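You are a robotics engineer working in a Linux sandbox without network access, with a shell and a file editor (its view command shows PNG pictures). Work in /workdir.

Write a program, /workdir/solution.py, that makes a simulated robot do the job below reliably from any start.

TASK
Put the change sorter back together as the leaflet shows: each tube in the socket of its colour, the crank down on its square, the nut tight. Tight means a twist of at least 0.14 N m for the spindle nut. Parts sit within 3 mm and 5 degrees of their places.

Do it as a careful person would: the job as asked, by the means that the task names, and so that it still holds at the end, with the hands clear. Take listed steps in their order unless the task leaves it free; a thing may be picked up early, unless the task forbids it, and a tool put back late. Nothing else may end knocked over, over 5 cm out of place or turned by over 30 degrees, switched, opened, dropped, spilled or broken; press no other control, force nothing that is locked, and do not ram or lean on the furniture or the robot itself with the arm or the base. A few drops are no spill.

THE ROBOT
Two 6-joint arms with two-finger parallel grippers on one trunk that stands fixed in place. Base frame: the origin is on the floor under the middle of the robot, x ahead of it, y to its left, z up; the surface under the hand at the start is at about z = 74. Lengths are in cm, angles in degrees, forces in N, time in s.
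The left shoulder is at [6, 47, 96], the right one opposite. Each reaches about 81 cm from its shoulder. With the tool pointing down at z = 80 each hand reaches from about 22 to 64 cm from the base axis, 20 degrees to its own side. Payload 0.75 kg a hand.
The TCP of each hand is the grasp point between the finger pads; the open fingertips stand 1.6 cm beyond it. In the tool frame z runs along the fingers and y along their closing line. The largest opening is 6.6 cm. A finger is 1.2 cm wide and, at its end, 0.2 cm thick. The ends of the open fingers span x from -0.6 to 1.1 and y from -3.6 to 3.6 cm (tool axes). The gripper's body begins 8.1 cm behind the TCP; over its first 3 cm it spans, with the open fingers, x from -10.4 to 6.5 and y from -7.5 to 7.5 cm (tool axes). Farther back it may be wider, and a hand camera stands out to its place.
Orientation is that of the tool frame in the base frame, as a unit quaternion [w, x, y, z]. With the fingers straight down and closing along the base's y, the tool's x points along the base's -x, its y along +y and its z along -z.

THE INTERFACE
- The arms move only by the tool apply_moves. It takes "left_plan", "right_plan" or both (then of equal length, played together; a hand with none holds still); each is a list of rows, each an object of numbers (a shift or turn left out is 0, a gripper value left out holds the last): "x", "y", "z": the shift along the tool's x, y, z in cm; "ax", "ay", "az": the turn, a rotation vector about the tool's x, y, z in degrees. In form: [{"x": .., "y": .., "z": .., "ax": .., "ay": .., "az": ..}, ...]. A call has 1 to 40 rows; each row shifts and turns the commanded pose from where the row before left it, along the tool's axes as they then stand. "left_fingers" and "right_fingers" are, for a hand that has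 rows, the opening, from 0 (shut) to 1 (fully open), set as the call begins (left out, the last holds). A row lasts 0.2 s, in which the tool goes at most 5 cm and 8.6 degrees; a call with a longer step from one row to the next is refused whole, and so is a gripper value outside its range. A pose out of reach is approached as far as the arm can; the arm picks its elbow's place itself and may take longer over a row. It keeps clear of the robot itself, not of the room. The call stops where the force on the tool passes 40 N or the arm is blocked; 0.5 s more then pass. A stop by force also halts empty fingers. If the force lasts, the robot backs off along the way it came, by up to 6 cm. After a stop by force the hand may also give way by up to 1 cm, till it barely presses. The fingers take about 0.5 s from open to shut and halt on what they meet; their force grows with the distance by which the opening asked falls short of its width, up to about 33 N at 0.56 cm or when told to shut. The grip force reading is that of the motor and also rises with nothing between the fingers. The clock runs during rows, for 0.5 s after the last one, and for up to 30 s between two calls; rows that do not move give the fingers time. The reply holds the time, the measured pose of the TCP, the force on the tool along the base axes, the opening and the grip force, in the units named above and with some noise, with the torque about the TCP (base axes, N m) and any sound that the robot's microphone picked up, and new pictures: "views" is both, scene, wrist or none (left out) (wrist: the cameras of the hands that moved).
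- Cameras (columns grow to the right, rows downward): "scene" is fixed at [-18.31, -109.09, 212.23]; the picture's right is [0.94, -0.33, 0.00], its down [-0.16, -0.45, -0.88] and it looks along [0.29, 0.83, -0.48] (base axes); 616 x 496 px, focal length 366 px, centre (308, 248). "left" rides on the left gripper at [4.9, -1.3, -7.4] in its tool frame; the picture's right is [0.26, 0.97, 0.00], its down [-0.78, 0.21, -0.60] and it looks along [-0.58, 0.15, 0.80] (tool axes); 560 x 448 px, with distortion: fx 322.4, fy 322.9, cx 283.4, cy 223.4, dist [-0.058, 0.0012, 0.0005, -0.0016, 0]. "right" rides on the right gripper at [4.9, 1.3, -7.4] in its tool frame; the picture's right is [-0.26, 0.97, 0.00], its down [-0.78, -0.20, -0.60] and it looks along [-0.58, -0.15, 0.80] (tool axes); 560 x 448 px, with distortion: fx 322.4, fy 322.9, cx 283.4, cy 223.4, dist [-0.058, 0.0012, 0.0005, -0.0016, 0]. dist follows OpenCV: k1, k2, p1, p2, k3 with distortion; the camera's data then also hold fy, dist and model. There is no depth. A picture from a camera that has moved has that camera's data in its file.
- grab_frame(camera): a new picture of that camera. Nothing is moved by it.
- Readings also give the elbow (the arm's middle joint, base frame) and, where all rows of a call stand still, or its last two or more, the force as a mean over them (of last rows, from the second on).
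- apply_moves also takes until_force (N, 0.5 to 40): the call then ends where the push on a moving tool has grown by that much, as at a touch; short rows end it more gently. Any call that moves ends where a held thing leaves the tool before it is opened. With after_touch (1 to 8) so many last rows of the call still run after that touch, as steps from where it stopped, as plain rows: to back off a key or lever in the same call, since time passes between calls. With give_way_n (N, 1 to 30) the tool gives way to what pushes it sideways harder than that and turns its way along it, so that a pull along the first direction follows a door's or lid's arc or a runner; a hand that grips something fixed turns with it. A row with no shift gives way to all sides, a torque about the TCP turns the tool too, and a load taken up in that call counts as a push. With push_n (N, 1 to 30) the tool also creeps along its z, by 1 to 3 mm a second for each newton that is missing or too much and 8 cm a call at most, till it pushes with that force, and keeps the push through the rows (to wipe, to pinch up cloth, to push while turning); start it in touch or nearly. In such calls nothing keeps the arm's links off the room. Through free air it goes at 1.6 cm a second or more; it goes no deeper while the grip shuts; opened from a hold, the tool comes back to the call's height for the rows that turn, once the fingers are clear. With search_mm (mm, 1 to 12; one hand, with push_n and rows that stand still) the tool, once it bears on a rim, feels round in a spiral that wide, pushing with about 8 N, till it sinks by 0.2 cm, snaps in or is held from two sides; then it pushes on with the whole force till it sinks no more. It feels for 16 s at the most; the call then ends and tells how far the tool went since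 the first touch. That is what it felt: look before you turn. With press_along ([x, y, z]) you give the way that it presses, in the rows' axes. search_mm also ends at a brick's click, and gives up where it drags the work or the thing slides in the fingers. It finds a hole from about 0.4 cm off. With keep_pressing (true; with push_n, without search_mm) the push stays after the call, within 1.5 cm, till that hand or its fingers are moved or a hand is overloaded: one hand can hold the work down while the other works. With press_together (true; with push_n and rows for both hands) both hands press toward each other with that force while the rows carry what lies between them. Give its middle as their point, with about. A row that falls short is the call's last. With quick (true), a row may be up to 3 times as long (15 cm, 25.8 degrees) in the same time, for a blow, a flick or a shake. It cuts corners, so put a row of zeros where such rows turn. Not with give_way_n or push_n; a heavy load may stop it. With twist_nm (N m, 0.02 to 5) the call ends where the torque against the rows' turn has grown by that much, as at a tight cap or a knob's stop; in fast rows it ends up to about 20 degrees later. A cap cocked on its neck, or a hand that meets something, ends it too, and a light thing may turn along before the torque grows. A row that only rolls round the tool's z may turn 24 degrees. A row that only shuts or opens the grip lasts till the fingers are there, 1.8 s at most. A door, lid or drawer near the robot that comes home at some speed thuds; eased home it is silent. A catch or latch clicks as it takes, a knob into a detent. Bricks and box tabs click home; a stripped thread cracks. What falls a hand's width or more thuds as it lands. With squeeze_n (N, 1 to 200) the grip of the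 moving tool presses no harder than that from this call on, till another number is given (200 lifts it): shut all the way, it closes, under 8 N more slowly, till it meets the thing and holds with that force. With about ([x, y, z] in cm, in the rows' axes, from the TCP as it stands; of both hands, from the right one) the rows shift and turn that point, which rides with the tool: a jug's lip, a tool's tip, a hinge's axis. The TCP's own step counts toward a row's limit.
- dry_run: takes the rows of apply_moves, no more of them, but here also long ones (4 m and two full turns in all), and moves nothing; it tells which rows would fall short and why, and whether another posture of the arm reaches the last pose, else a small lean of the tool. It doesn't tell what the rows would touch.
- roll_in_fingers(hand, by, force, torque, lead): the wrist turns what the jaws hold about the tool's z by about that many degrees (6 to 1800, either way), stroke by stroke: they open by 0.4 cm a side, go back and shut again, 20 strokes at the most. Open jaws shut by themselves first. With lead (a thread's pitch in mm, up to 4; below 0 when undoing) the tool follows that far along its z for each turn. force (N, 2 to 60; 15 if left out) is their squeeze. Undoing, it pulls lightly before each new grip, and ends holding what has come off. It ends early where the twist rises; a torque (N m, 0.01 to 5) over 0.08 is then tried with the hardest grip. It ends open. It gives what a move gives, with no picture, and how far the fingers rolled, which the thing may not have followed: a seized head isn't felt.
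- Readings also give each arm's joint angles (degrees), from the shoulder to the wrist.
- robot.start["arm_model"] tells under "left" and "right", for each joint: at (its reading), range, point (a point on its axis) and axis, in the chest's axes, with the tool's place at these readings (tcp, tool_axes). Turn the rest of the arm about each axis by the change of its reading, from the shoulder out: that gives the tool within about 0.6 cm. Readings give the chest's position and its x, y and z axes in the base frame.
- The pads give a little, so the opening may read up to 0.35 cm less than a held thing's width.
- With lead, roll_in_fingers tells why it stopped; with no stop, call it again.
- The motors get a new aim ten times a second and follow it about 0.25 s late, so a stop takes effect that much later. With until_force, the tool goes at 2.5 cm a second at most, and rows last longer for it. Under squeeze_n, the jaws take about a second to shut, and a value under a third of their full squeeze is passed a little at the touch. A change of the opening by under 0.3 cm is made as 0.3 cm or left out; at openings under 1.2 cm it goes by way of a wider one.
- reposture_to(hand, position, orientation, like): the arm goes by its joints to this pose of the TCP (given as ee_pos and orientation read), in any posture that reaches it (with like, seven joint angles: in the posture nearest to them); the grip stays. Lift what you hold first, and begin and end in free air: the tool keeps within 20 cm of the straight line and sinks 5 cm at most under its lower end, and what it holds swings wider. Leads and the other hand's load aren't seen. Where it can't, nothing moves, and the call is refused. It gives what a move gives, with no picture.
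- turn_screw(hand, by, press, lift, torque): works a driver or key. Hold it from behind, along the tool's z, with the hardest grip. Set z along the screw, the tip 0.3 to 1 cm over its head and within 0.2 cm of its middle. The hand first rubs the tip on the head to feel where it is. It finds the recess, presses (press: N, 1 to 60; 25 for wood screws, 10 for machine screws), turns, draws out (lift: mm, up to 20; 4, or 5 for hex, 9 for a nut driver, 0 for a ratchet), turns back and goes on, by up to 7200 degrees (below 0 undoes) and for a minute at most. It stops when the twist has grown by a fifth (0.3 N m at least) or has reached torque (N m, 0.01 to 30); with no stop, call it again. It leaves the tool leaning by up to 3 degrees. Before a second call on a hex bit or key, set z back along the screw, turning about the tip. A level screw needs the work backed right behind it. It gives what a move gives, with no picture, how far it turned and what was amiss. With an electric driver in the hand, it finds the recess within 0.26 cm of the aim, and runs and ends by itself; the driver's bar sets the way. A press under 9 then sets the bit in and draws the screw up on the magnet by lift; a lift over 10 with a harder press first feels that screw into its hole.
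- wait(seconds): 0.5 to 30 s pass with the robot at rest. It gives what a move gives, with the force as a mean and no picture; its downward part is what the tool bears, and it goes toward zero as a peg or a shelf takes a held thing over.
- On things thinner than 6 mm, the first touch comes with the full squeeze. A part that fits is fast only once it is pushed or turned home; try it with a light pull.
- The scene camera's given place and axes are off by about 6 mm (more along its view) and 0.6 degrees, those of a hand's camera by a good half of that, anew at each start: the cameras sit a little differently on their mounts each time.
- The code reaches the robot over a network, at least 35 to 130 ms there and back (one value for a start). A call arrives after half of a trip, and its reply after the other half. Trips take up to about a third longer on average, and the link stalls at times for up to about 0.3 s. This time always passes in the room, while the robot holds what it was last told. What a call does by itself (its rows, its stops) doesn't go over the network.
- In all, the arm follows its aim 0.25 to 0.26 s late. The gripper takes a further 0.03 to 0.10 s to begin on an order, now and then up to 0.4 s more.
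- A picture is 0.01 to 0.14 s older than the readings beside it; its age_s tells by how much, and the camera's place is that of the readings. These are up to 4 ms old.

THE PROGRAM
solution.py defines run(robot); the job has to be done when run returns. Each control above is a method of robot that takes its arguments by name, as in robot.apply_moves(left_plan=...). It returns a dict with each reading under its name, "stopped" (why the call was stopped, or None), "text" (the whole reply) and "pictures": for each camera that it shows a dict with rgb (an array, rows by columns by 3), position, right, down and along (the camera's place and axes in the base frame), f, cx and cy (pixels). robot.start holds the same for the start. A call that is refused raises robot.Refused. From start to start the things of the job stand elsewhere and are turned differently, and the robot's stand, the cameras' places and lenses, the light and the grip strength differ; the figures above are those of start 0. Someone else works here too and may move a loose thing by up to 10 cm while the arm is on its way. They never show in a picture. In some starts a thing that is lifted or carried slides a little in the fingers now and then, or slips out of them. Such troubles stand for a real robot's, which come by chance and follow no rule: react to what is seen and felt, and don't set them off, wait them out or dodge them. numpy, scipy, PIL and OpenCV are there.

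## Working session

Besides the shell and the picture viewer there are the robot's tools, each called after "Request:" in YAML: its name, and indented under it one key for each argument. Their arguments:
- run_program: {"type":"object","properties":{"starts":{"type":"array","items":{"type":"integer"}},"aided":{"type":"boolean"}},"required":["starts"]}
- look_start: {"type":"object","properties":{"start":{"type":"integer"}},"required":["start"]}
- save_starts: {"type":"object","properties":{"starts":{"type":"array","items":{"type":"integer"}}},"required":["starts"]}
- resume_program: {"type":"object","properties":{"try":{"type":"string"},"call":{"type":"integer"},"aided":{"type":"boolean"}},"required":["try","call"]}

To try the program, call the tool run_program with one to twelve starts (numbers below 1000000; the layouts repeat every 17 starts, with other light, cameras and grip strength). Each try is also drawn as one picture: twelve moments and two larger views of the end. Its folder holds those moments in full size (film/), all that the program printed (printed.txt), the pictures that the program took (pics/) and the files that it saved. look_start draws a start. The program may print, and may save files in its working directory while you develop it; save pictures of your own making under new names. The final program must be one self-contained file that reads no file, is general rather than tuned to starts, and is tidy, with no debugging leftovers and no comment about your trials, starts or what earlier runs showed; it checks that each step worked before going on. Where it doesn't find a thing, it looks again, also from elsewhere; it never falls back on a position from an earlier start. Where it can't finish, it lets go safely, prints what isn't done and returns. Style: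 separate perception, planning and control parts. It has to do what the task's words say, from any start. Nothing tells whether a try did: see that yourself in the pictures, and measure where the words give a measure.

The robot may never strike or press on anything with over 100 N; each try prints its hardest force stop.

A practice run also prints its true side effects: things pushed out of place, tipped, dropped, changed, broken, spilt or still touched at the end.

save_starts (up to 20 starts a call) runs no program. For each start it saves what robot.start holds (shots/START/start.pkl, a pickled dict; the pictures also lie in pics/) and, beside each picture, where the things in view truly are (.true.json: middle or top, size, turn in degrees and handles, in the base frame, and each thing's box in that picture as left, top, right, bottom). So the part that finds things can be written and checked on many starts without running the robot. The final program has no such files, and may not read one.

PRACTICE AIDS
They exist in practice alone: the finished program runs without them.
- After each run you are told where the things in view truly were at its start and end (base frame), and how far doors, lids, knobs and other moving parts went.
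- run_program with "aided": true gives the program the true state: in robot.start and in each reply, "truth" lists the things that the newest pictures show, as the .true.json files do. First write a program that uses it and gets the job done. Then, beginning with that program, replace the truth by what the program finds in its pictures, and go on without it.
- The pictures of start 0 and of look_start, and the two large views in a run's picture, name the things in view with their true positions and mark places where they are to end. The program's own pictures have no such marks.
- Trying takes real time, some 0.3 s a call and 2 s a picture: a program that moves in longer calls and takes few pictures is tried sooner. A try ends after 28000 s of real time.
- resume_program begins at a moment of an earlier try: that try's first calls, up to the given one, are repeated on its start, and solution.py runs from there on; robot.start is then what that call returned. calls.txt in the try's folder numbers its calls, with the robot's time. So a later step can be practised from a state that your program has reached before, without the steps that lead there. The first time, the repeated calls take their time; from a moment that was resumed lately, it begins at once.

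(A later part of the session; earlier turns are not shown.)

```bash
cd /workdir; cat src/f_control.py src/g_workbench.py
```

```text
# =============================================================================
# Control
# =============================================================================

HARDEST = 200       # the squeeze that sets the fingers no limit


class Trouble(Exception):
    """A step did not go as planned, and may be tried again."""


class Defeat(Exception):
    """The job cannot be finished."""


class Arm:
    """Drives one soft arm in joint angles, making up for its sag and its friction."""

    SAG = np.array([0, 1.3, 0.5, 0, 0, 0])
    FRICTION = np.array([0.25, 0.3, 0.3, 0.2, 0.25, 0.2])
    LOADED_FRICTION = np.array([0, 0.5, 0.25, 0, 0, 0])
    MOST_LAG = np.array([1.0, 0.4])
    COMMAND_LOW = np.array([-174, -103, 15, -174, -104, -174])
    COMMAND_HIGH = np.array([174, 69.8, 177, 174, 125, 174])

    def __init__(self, robot, hand, on_reply):
        self.robot, self.hand, self.on_reply = robot, hand, on_reply
        self.nominal = Linkage(hand)
        # By joint: what its sag and its friction differ from the model, and the covariance of the two.
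        self.lags = np.zeros((6, 2))
        self.lag_spread = np.tile(np.diag([0.3, 0.15]) ** 2, (6, 1, 1))
        self.reply, self.opening = robot.start, robot.start[hand + '_gripper_width']
        self.command = self.joints = read_joints(hand, robot.start)

    def note(self, reply):
        self.reply, self.joints = reply, read_joints(self.hand, reply)
        self.opening = reply[self.hand + '_gripper_width']
        self.on_reply(reply)

    def _command_for(self, joints, heading=0):
        loads = joint_loads(joints)
        sag = self.SAG * loads + self.lags[:, 0]
        friction = self.FRICTION + self.LOADED_FRICTION * np.abs(loads) + self.lags[:, 1]
        return np.clip(joints - sag + friction * heading, self.COMMAND_LOW, self.COMMAND_HIGH)

    def _learn(self, start, goal, heading):
        """Corrects each moved joint's sag and friction by where it came to rest."""
        travel, miss, stretch = np.abs(goal - start), self.joints - goal, self.nominal.stretch(goal)
        # A nearly straight arm stops short of stretching out, which tells nothing about its joints.
        miss -= np.interp(goal[2], [40, 55], [1, 0]) * (miss @ stretch) * stretch
        self.lag_spread += np.diag([0.2, 0.06]) ** 2 * min(travel[:5].max() / 40 + 0.004, 1)
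        for joint in np.flatnonzero(np.abs(heading) == 1):
            row, spread = np.array([1, -heading[joint]]), self.lag_spread[joint]
            gain = spread @ row / (row @ spread @ row + 0.17 ** 2)
            lags = self.lags[joint] + gain * np.clip(miss[joint], -1, 1)
            self.lags[joint] = np.clip(lags, -self.MOST_LAG, self.MOST_LAG)
            self.lag_spread[joint] -= np.outer(gain, row @ spread)

    def take_over(self):
        """Sets the commanded pose outright, to where it holds the arm as it stands."""
        self.command = self._command_for(self.joints)
        pose = self.nominal.tool(self.command)
        orientation = np.roll(Rotation.from_matrix(pose[:3, :3]).as_quat(), 1)
        try:
            self.note(self.robot.reposture_to(hand=self.hand, position=pose[:3, 3].tolist(),
                                              orientation=orientation.tolist()))
        except self.robot.Refused:
            self.command = self.joints

    def _rows_to(self, command):
        """Rows from the last commanded pose to this one."""
        rows = []
        for joints in self.nominal.line(self.command, command, 4.8, 8.3):
            twist = pose_twist(inverse(self.nominal.tool(self.command)) @ self.nominal.tool(joints))
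            values = np.r_[twist[:3], np.degrees(twist[3:])].tolist()
            rows.append(dict(zip(('x', 'y', 'z', 'ax', 'ay', 'az'), values)))
            self.command = joints
        return rows

    def _send(self, rows, **options):
        for first in range(0, len(rows), 40):
            last = first + 40 >= len(rows)
            chosen = {key: value for key, value in options.items() if last or key != 'views'}
            try:
                self.note(self.robot.apply_moves(**{self.hand + '_plan': rows[first:first + 40]}, **chosen))
                stop = self.reply['stopped'] or ('out of reach' in self.reply['text'] and 'a row fell short')
            except self.robot.Refused as refusal:
                stop = refusal
            if stop:
                self.take_over()
                raise Trouble(f'the {self.hand} arm was stopped ({stop})')

    def follow(self, path, dwell=1, learn=True, relax=True, **options):
        """Moves through these joint angles, one to a row, then eases off so that no joint creeps on."""
        start, rows, heading = self.joints, [], np.zeros(6)
        for previous, joints in zip([start, *path], path):
            heading = np.clip(heading + (joints - previous) / 0.12, -1, 1)
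            rows += self._rows_to(self._command_for(joints, heading))
        rows += [{}] * dwell
        if relax:
            rows += self._rows_to(self._command_for(path[-1]))
        self._send(rows, **options)
        if learn:
            self._learn(start, path[-1], heading)

    def hold(self, rows=1, **options):
        """Stands still for some rows."""
        self._send([{}] * rows, **options)

    def set_fingers(self, opening, **options):
        self.hold(3, **{self.hand + '_fingers': min(opening / FULL_OPENING, 1.0)}, **options)

    def shut(self, squeeze=HARDEST):
        self.set_fingers(0, squeeze_n=squeeze)

    def twist(self):
        """The torque about the vertical on the tool, with the joints' friction in it."""
        return self.reply[self.hand + '_wrist_torque'][2]


# =============================================================================
# Control: both arms, with their cameras, among the parts
# =============================================================================

class Workbench:
    """Looks, and moves either hand clear of everything that is known to be on the table."""

    SURVEY_VIEWS = 36

    def __init__(self, robot):
        self.robot = robot
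        self.world = World(robot.start)
        self.vision = Vision(self.world, robot.start)
        self.arms = {hand: Arm(robot, hand, self.world.read) for hand in HANDS}
        self.random = np.random.default_rng(1)
        self.pictures = []
        self.front = -np.inf    # the least x to which the table is known to reach
        self.wary = True        # whether to keep above wherever a missing part might stand

    def held(self, hand):
        return [name for name in self.world.parts() if self.world.holders[name] == hand]

    def held_points(self, hand):
        """Points, in the tool's axes, all over what a hand holds."""
        points = [transform(self.world.pose(name, hand), PARTS[name].shape.samples) for name in self.held(hand)]
        return np.vstack([np.zeros((0, 3)), *points])

    def missing(self):
        return [name for name in PARTS if not self.world.knows(name)]

    def obstacles(self, hand=None, without=(), ahead=()):
        """What may be in the way of a hand, with the postures ahead of the other; with no hand, the things alone."""
        world, table = self.world, self.world.pose('table')
        bodies = [(PARTS[name].shape, world.pose(name)) for name in world.parts()
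                  if name not in without and world.holders[name] != hand]
        bodies += [(LEAFLET, table), (PLINTH, np.eye(4))]
        if self.missing() and self.wary:
            height = max(PARTS[name].shape.high[2] for name in self.missing()) + 0.5
            bodies.append((Shape(9, Box((17, 95), (-70, 70), (0, height), GLASS)), table))
            bodies += [(Shape(9, Box(*zip(PARTS[name].shape.low, PARTS[name].shape.high), GLASS)), pose)
                       for name, pose in self.vision.last_poses.items() if name in self.missing()]
        balls = None
        if hand:
            other = OTHER_HAND[hand]
            postures = np.vstack([world.joints[other], *ahead])
            centres, radii = world.linkages[other].balls(postures, hand_balls(world.openings[other], coarse=True))
            balls = np.concatenate(centres), np.tile(radii, len(postures))
        return Obstacles(table[2, 3], bodies, balls, self.front)

    def carried(self, hand, opening=None):
        """Balls, in the tool's axes, that cover a hand and what it holds."""
        fingers = hand_balls(max(opening or 0, self.world.openings[hand]))
        return np.vstack([fingers, np.pad(self.held_points(hand), [(0, 0), (0, 1)], constant_values=0.2)])

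    def look(self, *hands):
        """Takes and reads pictures; returns the names of the parts that were seen."""
        reply = self.robot.apply_moves(views='wrist', **{hand + '_plan': [{}] for hand in hands})
        for arm in self.arms.values():
            arm.note(reply)
        for name in self.held('left') + self.held('right'):
            self.world.loosen(name, self.world.play(name, 0.04))
        self.pictures = [self.vision.develop(hand, reply['pictures'][hand]) for hand in hands]
        if self.vision.rough:
            return self.vision.get_bearings(reply, self.pictures)
        return self.vision.update(self.pictures)

    def make_way(self, hand, postures):
        """Sends the other arm to rest if it is near any of these postures."""
        if self.crowded(hand, postures):
            self.rest(OTHER_HAND[hand])

    def crowded(self, hand, joints):
        other_arm = Obstacles(0, [], self.obstacles(hand).balls)
        return other_arm.arm_clearance(self.world.linkages[hand], joints, self.carried(hand)).min() < 1.0

    def travel(self, hand, goal, opening=None, yield_way=True):
        """Takes an arm round the obstacles to these joint angles; tells if there was a way."""
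        arm, linkage = self.arms[hand], self.world.linkages[hand]
        route = None
        if not self.crowded(hand, goal):
            route = plan_route(linkage, arm.joints, goal, self.carried(hand, opening), self.obstacles(hand))
        if route is None:
            return yield_way and self.rest(OTHER_HAND[hand]) and self.travel(hand, goal, opening, False)
        path = []
        for leg, (first, second) in enumerate(zip([arm.joints, *route], route)):
            if np.abs(second - first).max() > 0.01:
                line = linkage.line(first, second, 2.2 if leg in (0, len(route) - 1) else 4.2, 7.4)
                path += [(first + line[0]) / 2, *line[:-1], (np.vstack([first, line])[-2] + second) / 2, second]
        fingers = {} if opening is None or self.held(hand) else {hand + '_fingers': opening / FULL_OPENING}
        arm.follow(path or [goal], **fingers)
        return True

    def rest(self, hand):
        return self.travel(hand, resting_joints(self.world.linkages[hand]), yield_way=False)

    def line_to(self, hand, pose, step):
        """Joint angles that take a tool straight to a pose."""
        start = self.world.pose(hand)
        twist = pose_twist(inverse(start) @ pose)
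        count = int(np.max(np.divide(gap(start, pose), [step, 3 * step]))) + 1
        return self.reach(hand, np.array([start @ twist_pose(twist * (i + 1) / count) for i in range(count)]))

    def reach(self, hand, tools, tolerance=0.4):
        """Joint angles that bring a tool this near to each of the poses."""
        linkage = self.world.linkages[hand]
        path = np.clip(linkage.solve(tools, JOINT_LOW[2]), JOINT_LOW - 4, JOINT_HIGH + 1)
        if np.linalg.norm((linkage.tool(path) - tools)[..., :3, 3], axis=-1).max() > tolerance:
            raise Trouble(f'the {hand} hand cannot reach far enough')
        return path

    def back_off(self, hand):
        """Draws a hand back along its fingers, or as nearly so as it can."""
        tools = self.world.pose(hand) @ shift(z=-np.arange(1, APPROACH + 0.1))
        self.arms[hand].follow(self.reach(hand, tools, np.inf))

    def glide(self, hand, pose, step=1.5, **options):
        self.arms[hand].follow(self.line_to(hand, pose, step), **options)

    def settle(self, hand, pose, tolerance, point=(0, 0, 0), tries=3):
        """Glides to a pose, and corrects until a point of the tool is near enough its place."""
        for _ in range(tries):
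            self.glide(hand, pose)
            if gap(pose @ shift(*point), self.world.pose(hand) @ shift(*point))[0] < tolerance:
                break

    def view(self, hand, points, weights, style, across=None, opening=FULL_OPENING, ahead=()):
        """Brings a hand's camera to where it sees the points; tells if it got there."""
        here = self.arms[hand].joints
        views = plan_view(self.world.linkages[hand], here, self.vision.lenses[hand], self.held_points(hand),
                          points, weights, style, self.obstacles(hand, ahead=ahead), self.random, across)
        return any(np.allclose(joints, here) or self.travel(hand, joints, opening, False) for joints in views)

    def points_on(self, name, count):
        points = transform(self.world.pose(name), PARTS[name].shape.samples)
        return points[::len(points) // count + 1]

    def inspect(self, hand, name, style=CLOSE_VIEW):
        """Looks closely at a part; tells if it was seen."""
        points = self.points_on(name, 80)
        return self.view(hand, points, np.ones(len(points)), style) and name in self.look(hand)

    def coverage(self, picture, spots):
        """How well, from 0 to 1, a picture would show a part that stood on each of the spots."""
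        camera = self.world.pose(picture.hand + ' camera')
        local = transform(inverse(camera), np.array([spots, spots + [0, 0, 5]]))
        ranges = np.linalg.norm(local[0], axis=1)
        return (picture.lens.sees(local, picture.cover, 25).all(0) * np.minimum(45 / ranges, 1) ** 2
                * (camera[2, 3] - spots[:, 2] > 0.66 * ranges) * ~self.obstacles().hides(spots, camera[:3, 3]))

    def lose_missed(self):
        """Gives up the places of parts that are no longer seen there; of a holder before what it holds."""
        world, vision = self.world, self.vision
        for name in world.parts():
            if (world.knows(name) and vision.misses[name] >= 2 and name not in vision.fitted
                    and world.holders[name] not in HANDS):
                vision.lose(name)

    def survey(self):
        """Looks over the table from changing places until every part on it is accounted for."""
        spots = TABLE_SPOTS + [0, 0, TABLE_LEVEL + 1.5]
        spots = spots[LEAFLET.distance(TABLE_SPOTS) > 0]
        coverage = np.zeros(len(spots))
        for count in range(self.SURVEY_VIEWS):
            self.lose_missed()
            if not (self.vision.rough or self.missing()):
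                return
            points, weights, style, across = spots, 0.3 ** coverage, SURVEY_VIEW, None
            for name, pose in self.vision.last_poses.items():
                if name in self.missing():
                    weights = np.where(np.linalg.norm(spots[:, :2] - pose[:2, 3], axis=1) < 14,
                                       13 * 0.3 ** coverage, weights)
            for search in list(self.vision.searches.values())[:count % 9 < 6 and self.world.knows('base')]:
                points = transform(self.world.pose('table'), search.likely_places(200))
                weights, style = np.ones(len(points)), SEARCH_VIEW
                across = self.world.pose(self.pictures[0].hand + ' camera')[:3, 3]
            shares = {hand: weights * np.interp(points[:, 1] * SIDE[hand], [-16, 0], [1e-6, 1]) for hand in HANDS}
            if count % 3 == 0:
                hand = max(HANDS, key=lambda hand: shares[hand].sum() / (5 if self.held(hand) else 1))
                self.rest(OTHER_HAND[hand])
            self.view(hand, points, shares[hand], style, across, FULL_OPENING - 1.2 * (count % 2))
            self.look(hand)
            coverage += self.coverage(self.pictures[0], spots)
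            if points is spots:
                coverage += 0.15 * shares[hand] / shares[hand].max()
        raise Defeat('not found: ' + ', '.join(self.missing()))
```

```bash
cd /workdir; cat src/b_parts.py
```

```text
# =============================================================================
# Models of the parts
# =============================================================================
# Each part's frame has its origin on the underside and z up. On the base, x runs
# along the row of sockets and -y is the front.

ANY, GLASS, TEAL, GREEN, RED, BLUE, ORANGE, YELLOW, CREAM, BLACK, BRASS, WOOD, STEEL = range(13)

FEET, PLATE_TOP, POST_TOP, TOWER_TOP, LUG_TOP = 0.22, 1.97, 9.74, 11.75, 12.44
SOCKET_Y, SOCKET_TOP, SLOT_Y = -5.31, 3.0, -7.905
SPINDLE, SPINDLE_TOP = (0, 1.73), 19.0
PIN_X, PIN_TOP, FOOT_CIRCLE = 8.41, 11.0, 11.0
TUBE_HEIGHT, TUBE_RINGS = 7.48, (2.4, 4.4, 6.4)
STAND_FLOOR, STRIP_LEVEL = 0.4, 7.0
BOWL_FLOOR, HUB_TOP, SQUARE_TOP = 0.43, 4.57, 5.37
KNOB_X, CRANK_PLAY = 5.64, 9.0
# Colour, place of the socket along the row, and radius of each tube.
TUBES = {'quarter tube': (ORANGE, 5.60, 1.455), 'dime tube': (GREEN, -5.60, 1.135),
         'nickel tube': (BLUE, 1.71, 1.30), 'penny tube': (RED, -2.00, 1.19)}
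ROUND = 15          # the step of the turns that are tried for a round part
FALLEN = 55         # the lean beyond which a part does not settle on its foot

# pose: the tool in the part's frame; width: of the part between the pads;
# opening: of the fingers on the way in; cost: how much it is to be avoided;
# hinge: a frame on the part's opposite edge, with x along it and z towards the hand.
Grasp = namedtuple('Grasp', 'pose width opening cost hinge', defaults=[np.eye(4)])
# Pairs of points, facing along the normals, at the first of which a channel of the picture reads higher.
Marks = namedtuple('Marks', 'channel higher lower normals')
TINT, SATURATION, BRIGHTNESS = range(3)
# For a part that has fallen over. grasps: more of them; sides: the turns about x at which it can lie;
# tilts: those from which it settles on its foot; pitches: the turns about y from which it does so too.
Righting = namedtuple('Righting', 'grasps sides tilts pitches', defaults=[(), (), (0, 20, -20, 35, -35, 50, -50), ()])
# symmetry: the turn about z that leaves the part the same; key: a colour to seek it by, and
# where on the part, give or take, its middle lies; patch: how much of it shows, in square cm;
# swivel: how far it may turn about z as the fingers shut on it; marks: what tells its ends apart.
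Part = namedtuple('Part', 'shape symmetry key patch grasps swivel marks righting',
                  defaults=[(), 0, (), Righting()])


def pinches(point, heading, width, opening, depth, cost=0.0, steepest=50):
    """Grasps that close across the heading and lean along it, with the point on the pads."""
    grasps = []
    for way, lean in product((0, 180), range(-steepest, steepest + 1, 5)):
        if abs(lean) > 20 or lean % 10 == 0:
            pose = (shift(*point) @ turn('z', heading + way) @ turn('y', -lean) @ DOWN
                    @ shift(-0.2 * depth, 0, -depth))
            grasps.append(Grasp(pose, width, opening, cost + (lean / 30) ** 2 + 0.3 * (lean < 0)))
    return grasps


def fan(frame, leans, width, opening, depth, cost=2.0):
    """Grasps that close along the y of a frame, at its origin, and lean from its z."""
    pad = DOWN @ shift(-0.2 * depth, 0, -depth)
    return [Grasp(frame @ turn('y', lean) @ turn('z', way) @ pad, width, opening, cost)
            for lean, way in product(leans, (0, 180))]


def base_part():
    pieces = [Box((-9.5, 9.5), (-9.0, 9.0), (FEET, PLATE_TOP), TEAL, 0.49),
              Box((-3.38, 3.38), (-2.6, 8.42), (1.37, TOWER_TOP), TEAL, 0.4),
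              Ring(SPINDLE, 0, 0.39, (TOWER_TOP - 0.3, 18.87), STEEL, 0.25)]
    for colour, x, radius in TUBES.values():
        pieces.append(Ring((x, SOCKET_Y), radius + 0.07, radius + 0.36, (PLATE_TOP, SOCKET_TOP), colour, 0))
    for side in (-1, 1):
        post = (1.67, POST_TOP)
        pieces += [Box((side * 0.91, side * 1.5), (7.24, 8.32), (TOWER_TOP - 0.3, LUG_TOP), TEAL, 0.08),
                   Box((side * 7.73, side * 8.27), (-7.66, -4.21), post, TEAL),
                   Box((side * 7.73, side * 8.27), (-8.79, -8.15), post, TEAL),
                   Box((side * 8.27, side * 9.11), (-8.79, -4.21), post, TEAL),
                   Ring((side * PIN_X, SOCKET_Y + 0.02), 0, 0.305, (POST_TOP - 0.2, 10.87), STEEL, 0.2)]
    return Part(Shape(0.45, *pieces), 360, (TEAL, (0, 0.5, 4.5), 3.5), 380)


def tube_part(colour, radius):
    shape = Shape(0.25, Ring((0, 0), 0, radius, (0, TUBE_HEIGHT), colour, 0.04),
                  Hole((0, 0), radius - 0.2, TUBE_HEIGHT))
    grasps = pinches((0, 0, TUBE_HEIGHT - 0.7), 0, 2 * radius, 2 * radius + 2.2, 0.8, steepest=70)
    grasps += pinches((0, 0, TUBE_HEIGHT - 0.4), 0, 2 * radius, 2 * radius + 2.2, 1.15, 4, 65)
    radial, up = turn('z', np.arange(0, 360, 20))[:, :3, 0], np.array([0, 0, 1])
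    marks = [Marks(SATURATION, radius * radial + (TUBE_HEIGHT - level) * up, radius * radial + level * up, radial)
             for level in TUBE_RINGS]
    marks.append(Marks(BRIGHTNESS, (radius - 0.1) * radial + TUBE_HEIGHT * up, 0.3 * radial + TUBE_HEIGHT * up, up))
    spares = [grasp for level in (1.0, 3.0, 5.0, 6.5) for grasp in
              fan(shift(z=level) @ turn('z', 90), range(30, 181, 15), 2 * radius, 2 * radius + 1.8, 0.8)]
    spares += [grasp for level in (2.5, 5.0) for grasp in
               fan(shift(z=level) @ turn('z', 90), range(45, 136, 15), 2 * radius, 2 * radius + 1.0, 1.4, 7)]
    return Part(shape, ROUND, (colour, (0, 0, TUBE_HEIGHT / 2), 0.8), 14, grasps, 0, marks,
                Righting(spares, (90, -90), (0,)))


def stand_part():
    blocks = [Box((x * 4.71, x * 6.27), (y * 0.275, y * 1.03), (0.25, 2.15), WOOD)
              for x, y in product((-1, 1), repeat=2)]
    plate = Box((-7.5, 7.5), (-2.97, 2.97), (0, 0.35), WOOD)
    return Part(Shape(0.3, plate, *blocks), 180, (WOOD, (0, 0, 0.5), 1.5), 70)


def shield_part():
    shape = Shape(0.25, Box((-8.2, 8.2), (-0.19, 0.19), (6.42, 7.61), BLACK),
                  Box((-8.2, 8.2), (-0.19, 0.19), (0, 6.42), GLASS, 0))
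    grasps = [grasp for x in (0, -2, 2, -4, 4, -5.5, 5.5)
              for grasp in pinches((x, 0, STRIP_LEVEL), 0, 0.4, 3.2, 0.5, (x / 4) ** 2, 70)]
    rim = np.array([(x, 0, 0) for x in range(-7, 8)] + [(x, 0, z) for x in (-8.2, 8.2) for z in range(1, 6)])
    outward = np.where(rim[:, 2:] > 0, np.sign(rim) * [0.7, 0, 0], [0, 0, -0.7])
    marks = [Marks(TINT, rim - outward, rim + outward, np.array([0, side, 0])) for side in (-1, 1)]
    spares = [grasp for x in (0, -2.5, 2.5, -5, 5, -7, 7)
              for grasp in pinches((x, 0, STRIP_LEVEL), 0, 0.4, 2.4, 0.9, 2 + (x / 4) ** 2, 50)]
    for (angle, half), x in product(((180, 3.8), (90, 8.2), (-90, 8.2)), (-3, 0, 3)):
        hinge = shift(z=3.8) @ turn('y', angle) @ shift(z=-half)
        spares += [grasp._replace(pose=hinge @ grasp.pose, hinge=hinge)
                   for grasp in pinches((x, 0, 2 * half - 0.9), 0, 0.4, 2.4, 0.9, 6, 45)]
    return Part(shape, 180, (BLACK, (0, 0, STRIP_LEVEL), 1.5), 14, grasps, 0, marks, Righting(spares))


def rail_part():
    holes = [Hole((x, 0.83), radius - 0.205, 0.47) for _, x, radius in TUBES.values()]
    holes += [Hole((side * PIN_X, 0.83), 0.37, 0.47) for side in (-1, 1)]
    shape = Shape(0.3, Box((-9.1, 9.1), (-2.57, 2.57), (0, 0.47), STEEL),
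                  Box((-9.1, 9.1), (-2.57, -2.21), (0.45, 1.6), YELLOW),
                  Box((-9.1, 9.1), (2.29, 2.57), (0.37, 1.29), STEEL), *holes)
    grasps = [grasp for x in (0, -2.5, 2.5, -5, 5)
              for grasp in pinches((x, -2.39, 1.2), 0, 0.36, 2.2, 1.1, (x / 4) ** 2)]
    spares = []
    for side, height in ((-1, 1.6), (1, 1.29)):
        wall = shift(0, 2.4 * side, height / 2) @ turn('x', -90 * side)
        spares += fan(wall, range(-45, 46, 15), height, height + 2, 0.6)
    return Part(shape, 360, (YELLOW, (0, -2.39, 1.2), 1.5), 14, grasps, righting=Righting(spares, (90, -90)))


def bowl_part():
    spout = [Box((-1.53, 1.53), (-7.44, -7.16), (0.06, 1.34), RED),
             Box((-1.48, 1.48), (-7.39, -5.0), (0, 0.3), RED, 0)]
    spout += [Box((side * 1.26, side * 1.53), (-7.44, -5.0), (0.06, 1.34), RED) for side in (-1, 1)]
    shape = Shape(0.3, Ring((0, 0), 4.915, 5.25, (0.06, 3.8), CREAM, 0.04),
                  Ring((0, 0), 0.476, 5.21, (0, BOWL_FLOOR), CREAM, 0),
                  Box((-0.79, 0.79), (5.0, 6.6), (0, 0.45), CREAM), *spout)
    grasps = [grasp for angle in range(0, 360, 15)
              for grasp in pinches(turn('z', angle)[:3, :3] @ [5.08, 0, 2.8], angle + 90, 0.34, 2.6, 0.6)]
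    lip = np.array([(x, -7.3, 1.34) for x in (-1.4, -0.5, 0.5, 1.4)])
    marks = [Marks(SATURATION, lip, lip * [0, 0.5, 0.3], np.array([0, 0, 1])),
             Marks(SATURATION, lip * [0.8, 0.9, 0], lip * [0.8, 0.6, 0], np.array([0, 0, -1]))]
    spares = fan(shift(0, -6.7, 0.7) @ turn('z', -90), range(90, 181, 10), 3.06, 5.0, 0.6)
    return Part(shape, 360, (CREAM, (0, 0, 2.2), 1.2), 95, grasps, 3, marks, Righting(spares, (180,)))


def disc_part():
    shape = Shape(0.22, Ring((0, 0), 0, 4.6, (0, 0.41), BLACK),
                  Ring((0, 0), 0, 1.52, (0.2, HUB_TOP), BLACK),
                  Box((-0.9, 0.9), (-0.9, 0.9), (HUB_TOP - 0.2, SQUARE_TOP), STEEL),
                  Hole((0, 0), 0.47, SQUARE_TOP))
    grasps = [grasp for heading in range(0, 90, ROUND)
              for grasp in pinches((0, 0, 3.6), heading, 3.05, 5.2, 0.6, steepest=60)]
    spares = [grasp for heading in range(0, 90, ROUND) for grasp in
              fan(turn('z', heading) @ shift(0, 4.0, 0.2) @ turn('x', -90), range(-40, 41, 20), 0.41, 2.6, 0.5)]
    return Part(shape, 90, (BLACK, (0, 0, 0.8), 1.2), 60, grasps, 3, righting=Righting(spares))


def crank_part():
    frame = [box for side in (-1, 1)
             for box in (Box((side * 0.99, side * 1.6), (-1.6, 1.6), (0, 0.78), STEEL),
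                         Box((-0.99, 0.99), (side * 0.99, side * 1.6), (0, 0.78), STEEL))]
    shape = Shape(0.2, Box((1.6, 6.42), (-0.59, 0.59), (0, 0.75), STEEL),
                  Ring((KNOB_X, 0), 0, 0.69, (0.75, 3.12), RED, 0.08),
                  Ring((-3.1, 0), 0, 1.57, (0, 0.79), STEEL), *frame)
    spares = fan(shift(KNOB_X, 0, 2.1) @ turn('z', 90), range(-130, 131, 10), 1.38, 3.2, 1.0)
    for side in (-1, 1):
        spares += fan(shift(0, 1.1 * side, 0.39) @ turn('x', -90 * side), range(-50, 51, 10), 0.78, 2.8, 0.9)
    spares += fan(shift(z=0.39), range(105, 196, 10), 3.2, 5.0, 1.0)
    return Part(shape, 360, (RED, (KNOB_X, 0, 2.0), 0.4), 3, pinches((0, 0, 0.5), 0, 3.2, 5.0, 1.25),
                righting=Righting(spares, (111, -111, 180), pitches=(-54, -65)))


def nut_part():
    shape = Shape(0.14, Ring((0, 0), 0.45, 1.4, (0.1, 1.3), BRASS))
    grasps = pinches((0, 0, 1.0), 0, 2.8, 4.6, 1.1, steepest=70)
    spares = fan(shift(z=0.7) @ turn('z', 90), range(50, 181, 10), 2.8, 4.6, 1.1)
    return Part(shape, ROUND, (BRASS, (0, 0, 0.9), 0.4), 7, grasps, righting=Righting(spares, (90, -90, 180)))


# Those that a picture shows most surely come first.
PARTS = {'base': base_part(), 'bowl': bowl_part(), 'disc': disc_part(), 'rail': rail_part(),
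         **{name: tube_part(colour, radius) for name, (colour, _, radius) in TUBES.items()},
         'stand': stand_part(), 'shield': shield_part(), 'nut': nut_part(), 'crank': crank_part()}
HUB_SQUARE = Shape(0.1, Box((-0.9, 0.9), (-0.9, 0.9), (HUB_TOP, SQUARE_TOP), STEEL))
POST_GRASPS = {(x, SOCKET_Y, 0): pinches((x, -6.3, POST_TOP - 1.1), 90, 1.38, 3.4, 0.6)
               + [grasp for heading in (30, 60, 120, 150)
                  for grasp in pinches((x, SOCKET_Y, POST_TOP + 0.8), heading, 0.61, 2.6, 1.2, 5)]
               for x in (-PIN_X, PIN_X)}
KNOB_GRASPS = [grasp for heading in range(0, 180, ROUND)
               for grasp in pinches((KNOB_X, 0, 2.4), heading, 1.38, 3.4, 1.1, steepest=60)]

# Where a part may catch on its way down. height: above its place; corners: where on its underside;
# tilt: how far its near side is dipped to find the way in; swing: how far it is turned aside at first;
# lead: how far beyond its place it is set down; draw: how far short of it the hand then aims.
Ledge = namedtuple('Ledge', 'height corners tilt swing lead draw', defaults=[[(0, 0)], 0, 0, 0.17, 0.2])
# host: what takes the part; pose: its place in the host's frame; turns: the turn about z between
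# equal places; slide: the last stretch, which it may go by itself; thread: how far down it is screwed from there;
# stance: how the part is tilted in that place; awkwardness: what each of the equal places costs later on.
Seat = namedtuple('Seat', 'host pose turns ledges slide thread stance awkwardness', defaults=[(), 0, 0, np.eye(4), 0])
DISC_LEVEL = TOWER_TOP + BOWL_FLOOR
THREAD_TOP, THREAD_LENGTH, THREAD_PITCH = 18.57, 0.76, 0.125
SQUARE, SHIELD_ENDS = list(product((-1, 1), repeat=2)), [(-8.2, 0), (8.2, 0)]
STAND_SEAT = Seat('stand', shift(z=STAND_FLOOR), 180, [Ledge(1.75, SHIELD_ENDS, 5)])
# In the leaflet's order.
SEATS = {
    **{name: Seat('base', shift(x, SOCKET_Y, PLATE_TOP), ROUND, [Ledge(SOCKET_TOP - PLATE_TOP, SQUARE, 6)])
       for name, (_, x, _) in TUBES.items()},
    'shield': Seat('base', shift(0, SLOT_Y, PLATE_TOP), 180, [Ledge(POST_TOP - PLATE_TOP, SHIELD_ENDS, 5)], 1.7),
    'rail': Seat('base', shift(0, SOCKET_Y - 0.81, POST_TOP), 360,
                 [Ledge(PIN_TOP - POST_TOP, [(-PIN_X, 0.83), (PIN_X, 0.83)])]),
    'bowl': Seat('base', shift(*SPINDLE, TOWER_TOP), 360,
                 [Ledge(SPINDLE_TOP - TOWER_TOP), Ledge(THREAD_TOP - TOWER_TOP),
                  Ledge(LUG_TOP - TOWER_TOP, [(0, 6)], swing=2)]),
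    'disc': Seat('base', shift(*SPINDLE, DISC_LEVEL), ROUND, [Ledge(SPINDLE_TOP - DISC_LEVEL)]),
    'crank': Seat('disc', shift(z=HUB_TOP), 90, [Ledge(SQUARE_TOP - HUB_TOP, SQUARE, -6, 0.9, 0.11, 0.5)]),
    'nut': Seat('base', shift(*SPINDLE, THREAD_TOP), 5, [Ledge(SPINDLE_TOP - THREAD_TOP)], thread=THREAD_LENGTH),
}
```

```bash
cd /workdir; cat runs/072_start109/log.txt | cut -c1-260 | tail -40; cat runs/072_start109/calls.txt | tail -45 | cut -c1-200; cat dev/rec.py; cat dev/snaps.py
```

```text
203  478 True
205  482 True
205  482 CHECKPOINT inspected
205  482 raising 13.05 left [0.07, 0, 9] [49.88 29.04 73.96]
208  495 {'rail', 'base', 'shield', 'stand'}
210  498 {'rail', 'shield', 'stand'} [-0.85 -0.52 -0.1 ]
212  502 CHECKPOINT above
214  504 went 0 1 off [-0.05 -0.01 -0.06 | -0.1 -0.1 -0.3] open 6.58 [7.0, -2.2, -2.7]
215  505 snap touch open 6.58 gf 0.00 F [7.2, -2.7, -2.7]
216  507 went 1 2 off [-0.05 -0.04 0.04 | 0.3 -0.5 -0.2] open 6.53 [7.5, -0.3, 17.2]
217  507 snap press open 6.53 gf 0.20 F [7.7, 0.3, 16.7]
219  514 snap squeeze open 6.49 gf 4.00 F [2.9, 2.3, 17.8]
220  516 went 2 3 off [0.05 -0.22 0.10 | 1.1 0.2 -1.1] open 6.49 [8.3, 0.1, 16.0]
221  517 snap 20 open 6.49 gf 3.80 F [8.4, -0.8, 15.8]
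222  521 went 3 5 off [-0.03 -0.23 0.03 | 1.2 -0.4 -0.9] open 6.49 [-0.9, 4.4, 32.3]
223  522 snap 56 open 6.49 gf 4.00 F [-0.8, 4.2, 30.3]
224  525 went 5 6 off [0.29 -1.74 0.39 | 2.4 0.5 0.4] open 5.90 [3.2, -1.2, 0.1]
225  526 snap 80 open 5.87 gf 1.50 F [2.6, -2.2, 0.5]
226  529 went 6 7 off [0.47 -1.37 0.95 | 1.7 1.1 0.3] open 3.41 [2.4, -2.8, -3.5]
227  529 snap 108 open 3.41 gf 0.10 F [2.3, -2.5, -2.9]
228  531 went 7 8 off [-0.14 0.04 -0.04 | 0.3 -0.0 -0.3] open 3.41 [0.0, 1.0, -3.3]
229  531 snap off open 3.41 gf 0.00 F [0.0, 0.6, -2.7]
230  535 went 8 10 off [-0.17 -0.22 -0.00 | 0.1 0.0 -0.1] open 3.41 [-3.6, 0.9, 1.2]
231  535 snap caught open 3.41 gf 0.00 F [-3.2, 2.2, 0.8]
233  538 snap shut open 0.00 gf 22.80 F [-3.3, 3.3, 1.0]
235  541 snap lifted open 0.00 gf 23.10 F [2.0, 0.2, 0.4]
191 438.6 s apply_moves
192 446.2 s apply_moves
193 447.0 s apply_moves
194 453.1 s apply_moves
195 453.9 s apply_moves
196 469.6 s apply_moves
197 470.4 s apply_moves
198 471.2 s reposture_to
199 472.0 s reposture_to
200 472.8 s apply_moves
201 473.6 s apply_moves
202 477.3 s apply_moves
203 478.0 s apply_moves
204 481.4 s apply_moves
205 482.2 s apply_moves
206 488.0 s apply_moves
207 493.9 s apply_moves
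208 494.7 s apply_moves
209 497.4 s apply_moves
210 498.2 s apply_moves
211 500.2 s apply_moves
212 501.5 s apply_moves
213 503.1 s apply_moves
214 504.4 s apply_moves
215 505.2 s apply_moves
216 506.6 s apply_moves
217 507.4 s apply_moves
218 513.4 s apply_moves
219 514.2 s apply_moves
220 516.4 s apply_moves
221 517.2 s apply_moves
222 520.9 s apply_moves
223 521.6 s apply_moves
224 524.8 s apply_moves
225 525.6 s apply_moves
226 528.6 s apply_moves
227 529.4 s apply_moves
228 530.6 s apply_moves
229 531.4 s apply_moves
230 534.7 s apply_moves
231 535.4 s apply_moves
232 536.9 s apply_moves
233 537.6 s apply_moves
234 539.9 s apply_moves
235 540.7 s apply_moves

# ---- dev only: recorder, checkpoints
import pickle as _pk, time as _tm, os as _os, glob as _gl, traceback as _tb, copy as _cp
np.set_printoptions(precision=2,suppress=True,linewidth=200)
class Rec:
    def __init__(s,robot):
        s._r=robot;s.Refused=robot.Refused;s.start=robot.start;s.n=0;s.f=open('rec.pkl','wb');s.t0=_tm.time();s._put('start',{},robot.start)
    def _put(s,name,kw,r):
        r=dict(r);s.clock=r.get('clock',0);s.last=r
        if r.get('pictures'): r['pictures']={k:{**v,'rgb':cv2.imencode('.png',v['rgb'],[cv2.IMWRITE_PNG_COMPRESSION,1])[1]} for k,v in r['pictures'].items()}
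        _pk.dump((name,kw,r,_tm.time()-s.t0),s.f);s.f.flush()
    def note(s,tag,x): _pk.dump(('note',tag,x,_tm.time()-s.t0),s.f);s.f.flush()
    def __getattr__(s,name):
        def call(**kw):
            s.n+=1;r=getattr(s._r,name)(**kw);s._put(name,kw,r);return r
        return call
_G={}
def _fmt(x):
    if isinstance(x,np.ndarray) and x.shape==(6,): return '[%.2f %.2f %.2f | %.1f %.1f %.1f]'%(*x[:3],*np.degrees(x[3:]))
    return '%.2f'%x if isinstance(x,float) else str(x)
def note(*a):
    r=_G['robot'];open('log.txt','a').write('%3d %4.0f '%(r.n,r.clock)+' '.join(map(_fmt,a))+'\n')
def _plain(o,skip=()):
    return {k:v for k,v in o.__dict__.items() if k not in skip}
def _state():
    j=_G['job'];b=j.bench;w=b.world
    return dict(world=_plain(w,['linkages']),errors={h:w.linkages[h].errors for h in HANDS},vision=_plain(b.vision,['world','lenses','log','searches','first_looks']),
      lenses={h:_plain(b.vision.lenses[h]) for h in HANDS},arms={h:_plain(b.arms[h],['robot','on_reply','nominal','reply']) for h in HANDS},
      bench=_plain(b,['robot','world','vision','arms','pictures']),job=_plain(j,['bench','world']))
def _restore(robot,S):
    class R0: pass
    r0=R0();r0.start=dict(robot.start);r0.start['pictures']={h:dict(f=1,cx=1,cy=1,rgb=np.zeros((2,2,3))) for h in HANDS}
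    b=Workbench(r0);j=Assembly(b);b.robot=robot;w=b.world;w.__dict__.update(S['world']);b.vision.__dict__.update(S['vision']);b.__dict__.update(S['bench']);j.__dict__.update(S['job'])
    for h in HANDS: w.linkages[h].errors=S['errors'][h];b.vision.lenses[h].__dict__.update(S['lenses'][h]);b.arms[h].__dict__.update(S['arms'][h]);b.arms[h].robot=robot
    b.vision.rough=S['vision'].get('rough',False)
    if isinstance(b.vision.fitted,set): b.vision.fitted={n:w.pose(n,'base') for n in b.vision.fitted}
    return j
def checkpoint(tag):
    r=_G['robot'];_pk.dump(_state(),open('cp_%d.pkl'%r.n,'wb'));note('CHECKPOINT',tag)
_look0=Workbench.look
def _look(self,*hands):
    self.vision.log=[];r=_look0(self,*hands);rb=_G['robot'];w=self.world
    rb.note('look',dict(n=rb.n,state=_state(),log=[(h,n,tuple(s)) for h,n,s in self.vision.log]))
    open('looks.txt','a').write('%3d '%rb.n+' '.join('%s:%s %.2f/%.2f/%.2f%s'%(h[0],n[:4],s.shown,s.edges,s.colours,'' if is_good(s) else '!') for h,n,s in self.vision.log)+'\n')
    return r
Workbench.look=_look
def begin(robot,resume=None):
    robot=_G['robot']=Rec(robot)
    if resume:
        robot.n=resume[1];j=_restore(robot,_pk.load(open(_gl.glob('/workdir/runs/%s*'%resume[0])[0]+'/cp_%d.pkl'%resume[1],'rb')))
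    else: j=Assembly(Workbench(robot))
    _G['job']=j;return j
exec(open('/workdir/dev/lib.py').read())
R=records(sys.argv[1]);ims=[];labs=[];hand=sys.argv[2]
for i,x in enumerate(R):
    if x[0]=='note' or not x[2].get('pictures') or hand not in x[2]['pictures']: continue
    if i+1<len(R) and R[i+1][0]=='note': continue
    ims.append(x[2]['pictures'][hand]['rgb'])
ims=ims[-12:]
if sys.argv[3:]:
    a,b,c,d=map(int,sys.argv[3:7]);ims=[i[b:d,a:c] for i in ims]
montage(ims,4,'/workdir/v/'+hand[0]+'.png',440/ims[0].shape[1])
```

```bash
cd /workdir; cat src/c_robot.py; sed -n 1,60p src/a_geometry.py
```

```text
# =============================================================================
# Model of the robot
# =============================================================================

HANDS = ('left', 'right')
OTHER_HAND = {'left': 'right', 'right': 'left'}
SIDE = {'left': 1, 'right': -1}
SHOULDER = {'left': np.array([6, 47, 96.0]), 'right': np.array([6, -47, 96.0])}
ELBOW_OFFSET, LINK_LENGTH, HAND_LENGTH = 5.955, 30.0, 19.975
UPPER_ARM, KINK = np.hypot(ELBOW_OFFSET, LINK_LENGTH), np.arctan2(ELBOW_OFFSET, LINK_LENGTH)
JOINT_AXES = 'zyyzyz'
LINKS = [shift(), shift(ELBOW_OFFSET, 0, LINK_LENGTH), shift(z=LINK_LENGTH),
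         shift(), shift(), shift(z=HAND_LENGTH)]
# The working range keeps away from the joint stops and the singular postures.
JOINT_LOW = np.array([-110, -70, 25, -120, 8, -170.0])
JOINT_HIGH = np.array([110, 70, 150, 120, 123, 170.0])
# Torque, in N cm, that bends each joint by a degree.
JOINT_STIFFNESS = np.array([140, 140, 140, 35, 35, 35])
FULL_OPENING, PAD_MIDDLE = 6.6, (0, 0, 0.7)
CAMERA_MOUNT = {'left': twist_pose([4.8351, -1.3047, -7.3153, -0.5433, -0.4182, 1.2638]),
                'right': twist_pose([4.8365, 1.3097, -7.4198, -0.4483, -0.5821, 1.7600])}

# Sections of a finger: z, then the spans in x and, from the pad outward, in y.
FINGER_SECTIONS = np.array([[1.62, -0.26, 0.74, 0.00, 0.15], [-3.5, -2.10, 1.80, 0.50, 2.47],
                            [-4.4, -2.50, 2.60, 0.55, 2.55], [-5.1, -2.70, 2.65, 0.55, 2.55],
                            [-7.3, -2.00, 1.90, 0.55, 2.55]])
# Balls that cover the gripper's body and the wrist: x, y, z, radius.
BODY_BALLS = np.array(
    [(x, y, -8.6, 1.8) for x in (-1.1, 1.5) for y in np.linspace(-6.4, 6.4, 7)]
    + [(x, y, z, 1.7) for x, z in ((5.4, -8.0), (4.0, -9.5)) for y in (-1.4, 1.4)]
    + [(x, y, -11.7, 2.7) for x in (-9.7, -7.2, -4.7) for y in (-1.0, 1.0)]
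    + [(-0.7, 0, -12.0, 3.6), (0, 0, -16.0, 4.0), (0, 0, -20.0, 4.2)])
# The plate that both arms stand on.
PLINTH = Shape(9, Box((-30, 18.5), (-70, 70), (70, 82.5), BLACK))


def joint_margin(joints):
    """Degrees left to the nearest end of the working range."""
    return np.minimum(joints - JOINT_LOW, JOINT_HIGH - joints).min(-1)


def spare_reach(joints):
    """How much farther from the shoulder the wrist can go."""
    def reach(elbow):
        return (UPPER_ARM + LINK_LENGTH) * np.cos((np.radians(elbow) - KINK) / 2)

    return reach(JOINT_LOW[2]) - reach(joints[..., 2])


def joint_loads(joints):
    """Lever of the arm's weight at each joint, as a share of its greatest."""
    q = np.radians(np.moveaxis(joints, -1, 0))
    upper, fore = np.sin(q[1] + 0.2), np.sin(q[1] + q[2])
    reach = np.cos(q[1] + q[2]) * np.cos(q[3]) * np.sin(q[4]) + fore * np.cos(q[4])
    roll = -fore * np.sin(q[3]) * np.sin(q[4])
    pitch = fore * np.cos(q[3]) * np.cos(q[4]) + np.cos(q[1] + q[2]) * np.sin(q[4])
    return np.stack([0 * fore, 0.55 * upper + 0.38 * fore + 0.07 * reach,
                     0.85 * fore + 0.15 * reach, roll, pitch, 0 * fore], -1)


def finger_corners(opening, levels):
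    """Corners of both fingers' sections at these levels, as finger x level x corner x 3."""
    z, *spans = FINGER_SECTIONS[::-1].T
    x_low, x_high, y_low, y_high = (np.interp(levels, z, span) for span in spans)
    corners = np.array([[x, y + opening / 2, levels]
                        for x in (x_low, (x_low + x_high) / 2, x_high) for y in (y_low, y_high)])
    corners = corners.transpose(2, 0, 1)
    return np.stack([corners, corners * [1, -1, 1]])


def hand_balls(opening, coarse=False):
    """Balls, in the tool's axes, that cover the whole hand."""
    if coarse:
        middles = finger_corners(opening, np.array([0.8, -2, -5])).mean(2).reshape(-1, 3)
        return np.vstack([np.c_[middles, [0.9, 1.8, 2.5] * 2], BODY_BALLS])
    tips = finger_corners(opening, np.r_[1.62:-3:-0.65, -3.5:-7.5:-0.9]).reshape(-1, 3)
    return np.vstack([np.c_[tips, np.interp(-tips[:, 2], [-1.6, 1, 5], [0, 0.05, 0.4])], BODY_BALLS])


def joint_twists(frames):
    """Twist of the tool, in base axes, for one degree of each joint."""
    axes = [frame[:3, 'xyz'.index(axis)] for frame, axis in zip(frames, JOINT_AXES)]
    points = [frame[:3, 3] for frame in frames]
    return np.radians(np.c_[np.cross(points, axes), axes].T)


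class Linkage:
    """Relates an arm's joint readings to the poses of its links."""

    def __init__(self, hand):
        self.hand = hand
        # By joint: a fixed offset, a give in proportion to its load, and a passing flex.
        self.errors = np.zeros((3, 6))

    def _error(self, joints):
        offsets, give, flex = self.errors
        return offsets + give * joint_loads(joints) + flex

    def chain(self, joints):
        """Frames of the six joints, and the tool's pose."""
        frames, pose = [], shift(*SHOULDER[self.hand])
        for axis, angle, link in zip(JOINT_AXES, np.moveaxis(joints + self._error(joints), -1, 0), LINKS):
            frames.append(pose @ turn(axis, angle))
            pose = frames[-1] @ link
        return frames, pose

    def tool(self, joints):
        return self.chain(joints)[1]

    def solve(self, pose, least_elbow=0):
        """Joint angles that come nearest to a pose, or to each of an array of poses."""
        wrist = pose[..., :3, 3] - HAND_LENGTH * pose[..., :3, 2] - SHOULDER[self.hand]
        cosine = ((wrist ** 2).sum(-1) - UPPER_ARM ** 2 - LINK_LENGTH ** 2) / (2 * UPPER_ARM * LINK_LENGTH)
        bend = np.maximum(np.arccos(np.clip(cosine, -1, 1)), np.radians(least_elbow) - KINK)
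        waist = np.degrees(np.arctan2(wrist[..., 1], wrist[..., 0]))
        shoulder = np.degrees(np.arctan2(np.hypot(wrist[..., 0], wrist[..., 1]), wrist[..., 2]) - KINK
                              - np.arctan2(LINK_LENGTH * np.sin(bend), UPPER_ARM + LINK_LENGTH * np.cos(bend)))
        elbow = np.degrees(bend + KINK)
        rest = turn('y', -shoulder - elbow) @ turn('z', -waist) @ pose
        angles = np.stack([waist, shoulder, elbow, np.degrees(np.arctan2(rest[..., 1, 2], rest[..., 0, 2])),
                           lean_of(rest), np.degrees(np.arctan2(rest[..., 2, 1], -rest[..., 2, 0]))], -1)
        return angles - self._error(angles - self.errors[0])

    def stretch(self, joints):
        """The way of the joints, as a unit vector, that takes the wrist straight away from the shoulder."""
        frames = self.chain(joints)[0]
        outward = unit(frames[3][:3, 3] - SHOULDER[self.hand])
        return unit(np.linalg.lstsq(joint_twists(frames), np.r_[outward, 0, 0, 0], rcond=None)[0])

    def balls(self, joints, carried):
        """Centres and radii of balls on the arm's links and of those that the tool carries."""
        frames, tool = self.chain(joints)
        shoulder, elbow, wrist = (frames[i][..., None, :3, 3] for i in (1, 2, 3))
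        share = np.linspace(0, 1, 7)[:-1, None]
        centres = [transform(tool, carried[:, :3]), elbow + share * (wrist - elbow),
                   shoulder + share[3:] * (elbow - shoulder)]
        return np.concatenate(centres, -2), np.r_[carried[:, 3], np.full(9, 4.0)]

    def bend(self, joints, point, way=(0, 0, -1)):
        """Degrees by which each joint has to be led ahead to press this way with 1 N at a point."""
        twists = np.degrees(joint_twists(self.chain(joints)[0]))
        return (twists[:3].T + np.cross(twists[3:].T, point)) @ way / JOINT_STIFFNESS

    def line(self, start, goal, step, angle_step):
        """Joint angles in a straight line to the goal, so close that the tool moves a step at most."""
        tools = self.tool(np.linspace(start, goal, 9))
        moves = [gap(a, b) for a, b in zip(tools, tools[1:])]
        count = int(8 * (np.max(moves, 0) / [step, angle_step]).max()) + 1
        return np.linspace(start, goal, count + 1)[1:]


def read_joints(hand, reply):
    """Joint angles that best fit all of a reply's rounded readings."""
    waist, shoulder, _, elbow, roll, pitch, spin = reply[hand + '_joint angles']
    sign = -SIDE[hand]
    joints = np.array([sign * waist, shoulder, elbow, sign * roll, pitch, sign * spin])
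    frames, tool = Linkage(hand).chain(joints)
    twists = joint_twists(frames)
    rows, misses = [np.eye(6) / 0.04], [np.zeros(6)]
    for key, point, used, spread in (('_ee_pos', tool[:3, 3], 6, 0.01),
                                     ('_elbow', frames[2][:3, 3], 2, 0.04)):
        motion = twists[:3] + np.cross(twists[3:].T, point).T
        rows.append(motion * (np.arange(6) < used) / spread)
        misses.append((reply[hand + key] - point) / spread)
    return joints + np.linalg.lstsq(np.vstack(rows), np.concatenate(misses), rcond=None)[0]
"""Puts the change sorter together: tubes, shield, rail, bowl, disc, crank, nut.

Lengths are in cm and angles in degrees. A pose is a 4 x 4 matrix; a twist is a
shift followed by a rotation vector in radians.
"""
from collections import namedtuple
from itertools import permutations, product

import cv2
import numpy as np
from scipy.spatial.transform import Rotation


# =============================================================================
# Geometry
# =============================================================================

def turn(axis, degrees):
    """Pose, or array of poses, turned about a coordinate axis."""
    angle = np.radians(degrees)
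    i, j = {'x': (1, 2), 'y': (2, 0), 'z': (0, 1)}[axis]
    pose = np.tile(np.eye(4), np.shape(angle) + (1, 1))
    pose[..., i, i] = pose[..., j, j] = np.cos(angle)
    pose[..., j, i] = np.sin(angle)
    pose[..., i, j] = -np.sin(angle)
    return pose


def shift(x=0.0, y=0.0, z=0.0):
    """Pose, or array of poses, shifted along the coordinate axes."""
    offset = np.stack(np.broadcast_arrays(x, y, z), -1)
    pose = np.tile(np.eye(4), offset.shape[:-1] + (1, 1))
    pose[..., :3, 3] = offset
    return pose


DOWN = turn('y', 180)


def inverse(pose):
    return np.linalg.inv(pose)


def transform(pose, points):
    """Points (n x 3) carried by a pose, or by each of an array of poses."""
    return points @ np.swapaxes(pose[..., :3, :3], -1, -2) + pose[..., None, :3, 3]


def about(point, pose):
    """A turn, or array of turns, about this point in place of the origin."""
    return shift(*point) @ pose @ shift(*np.negative(point))


def twist_pose(twist):
    pose = shift(*twist[:3])
    pose[:3, :3] = cv2.Rodrigues(np.array(twist[3:], float))[0]
    return pose


def pose_twist(pose):
```

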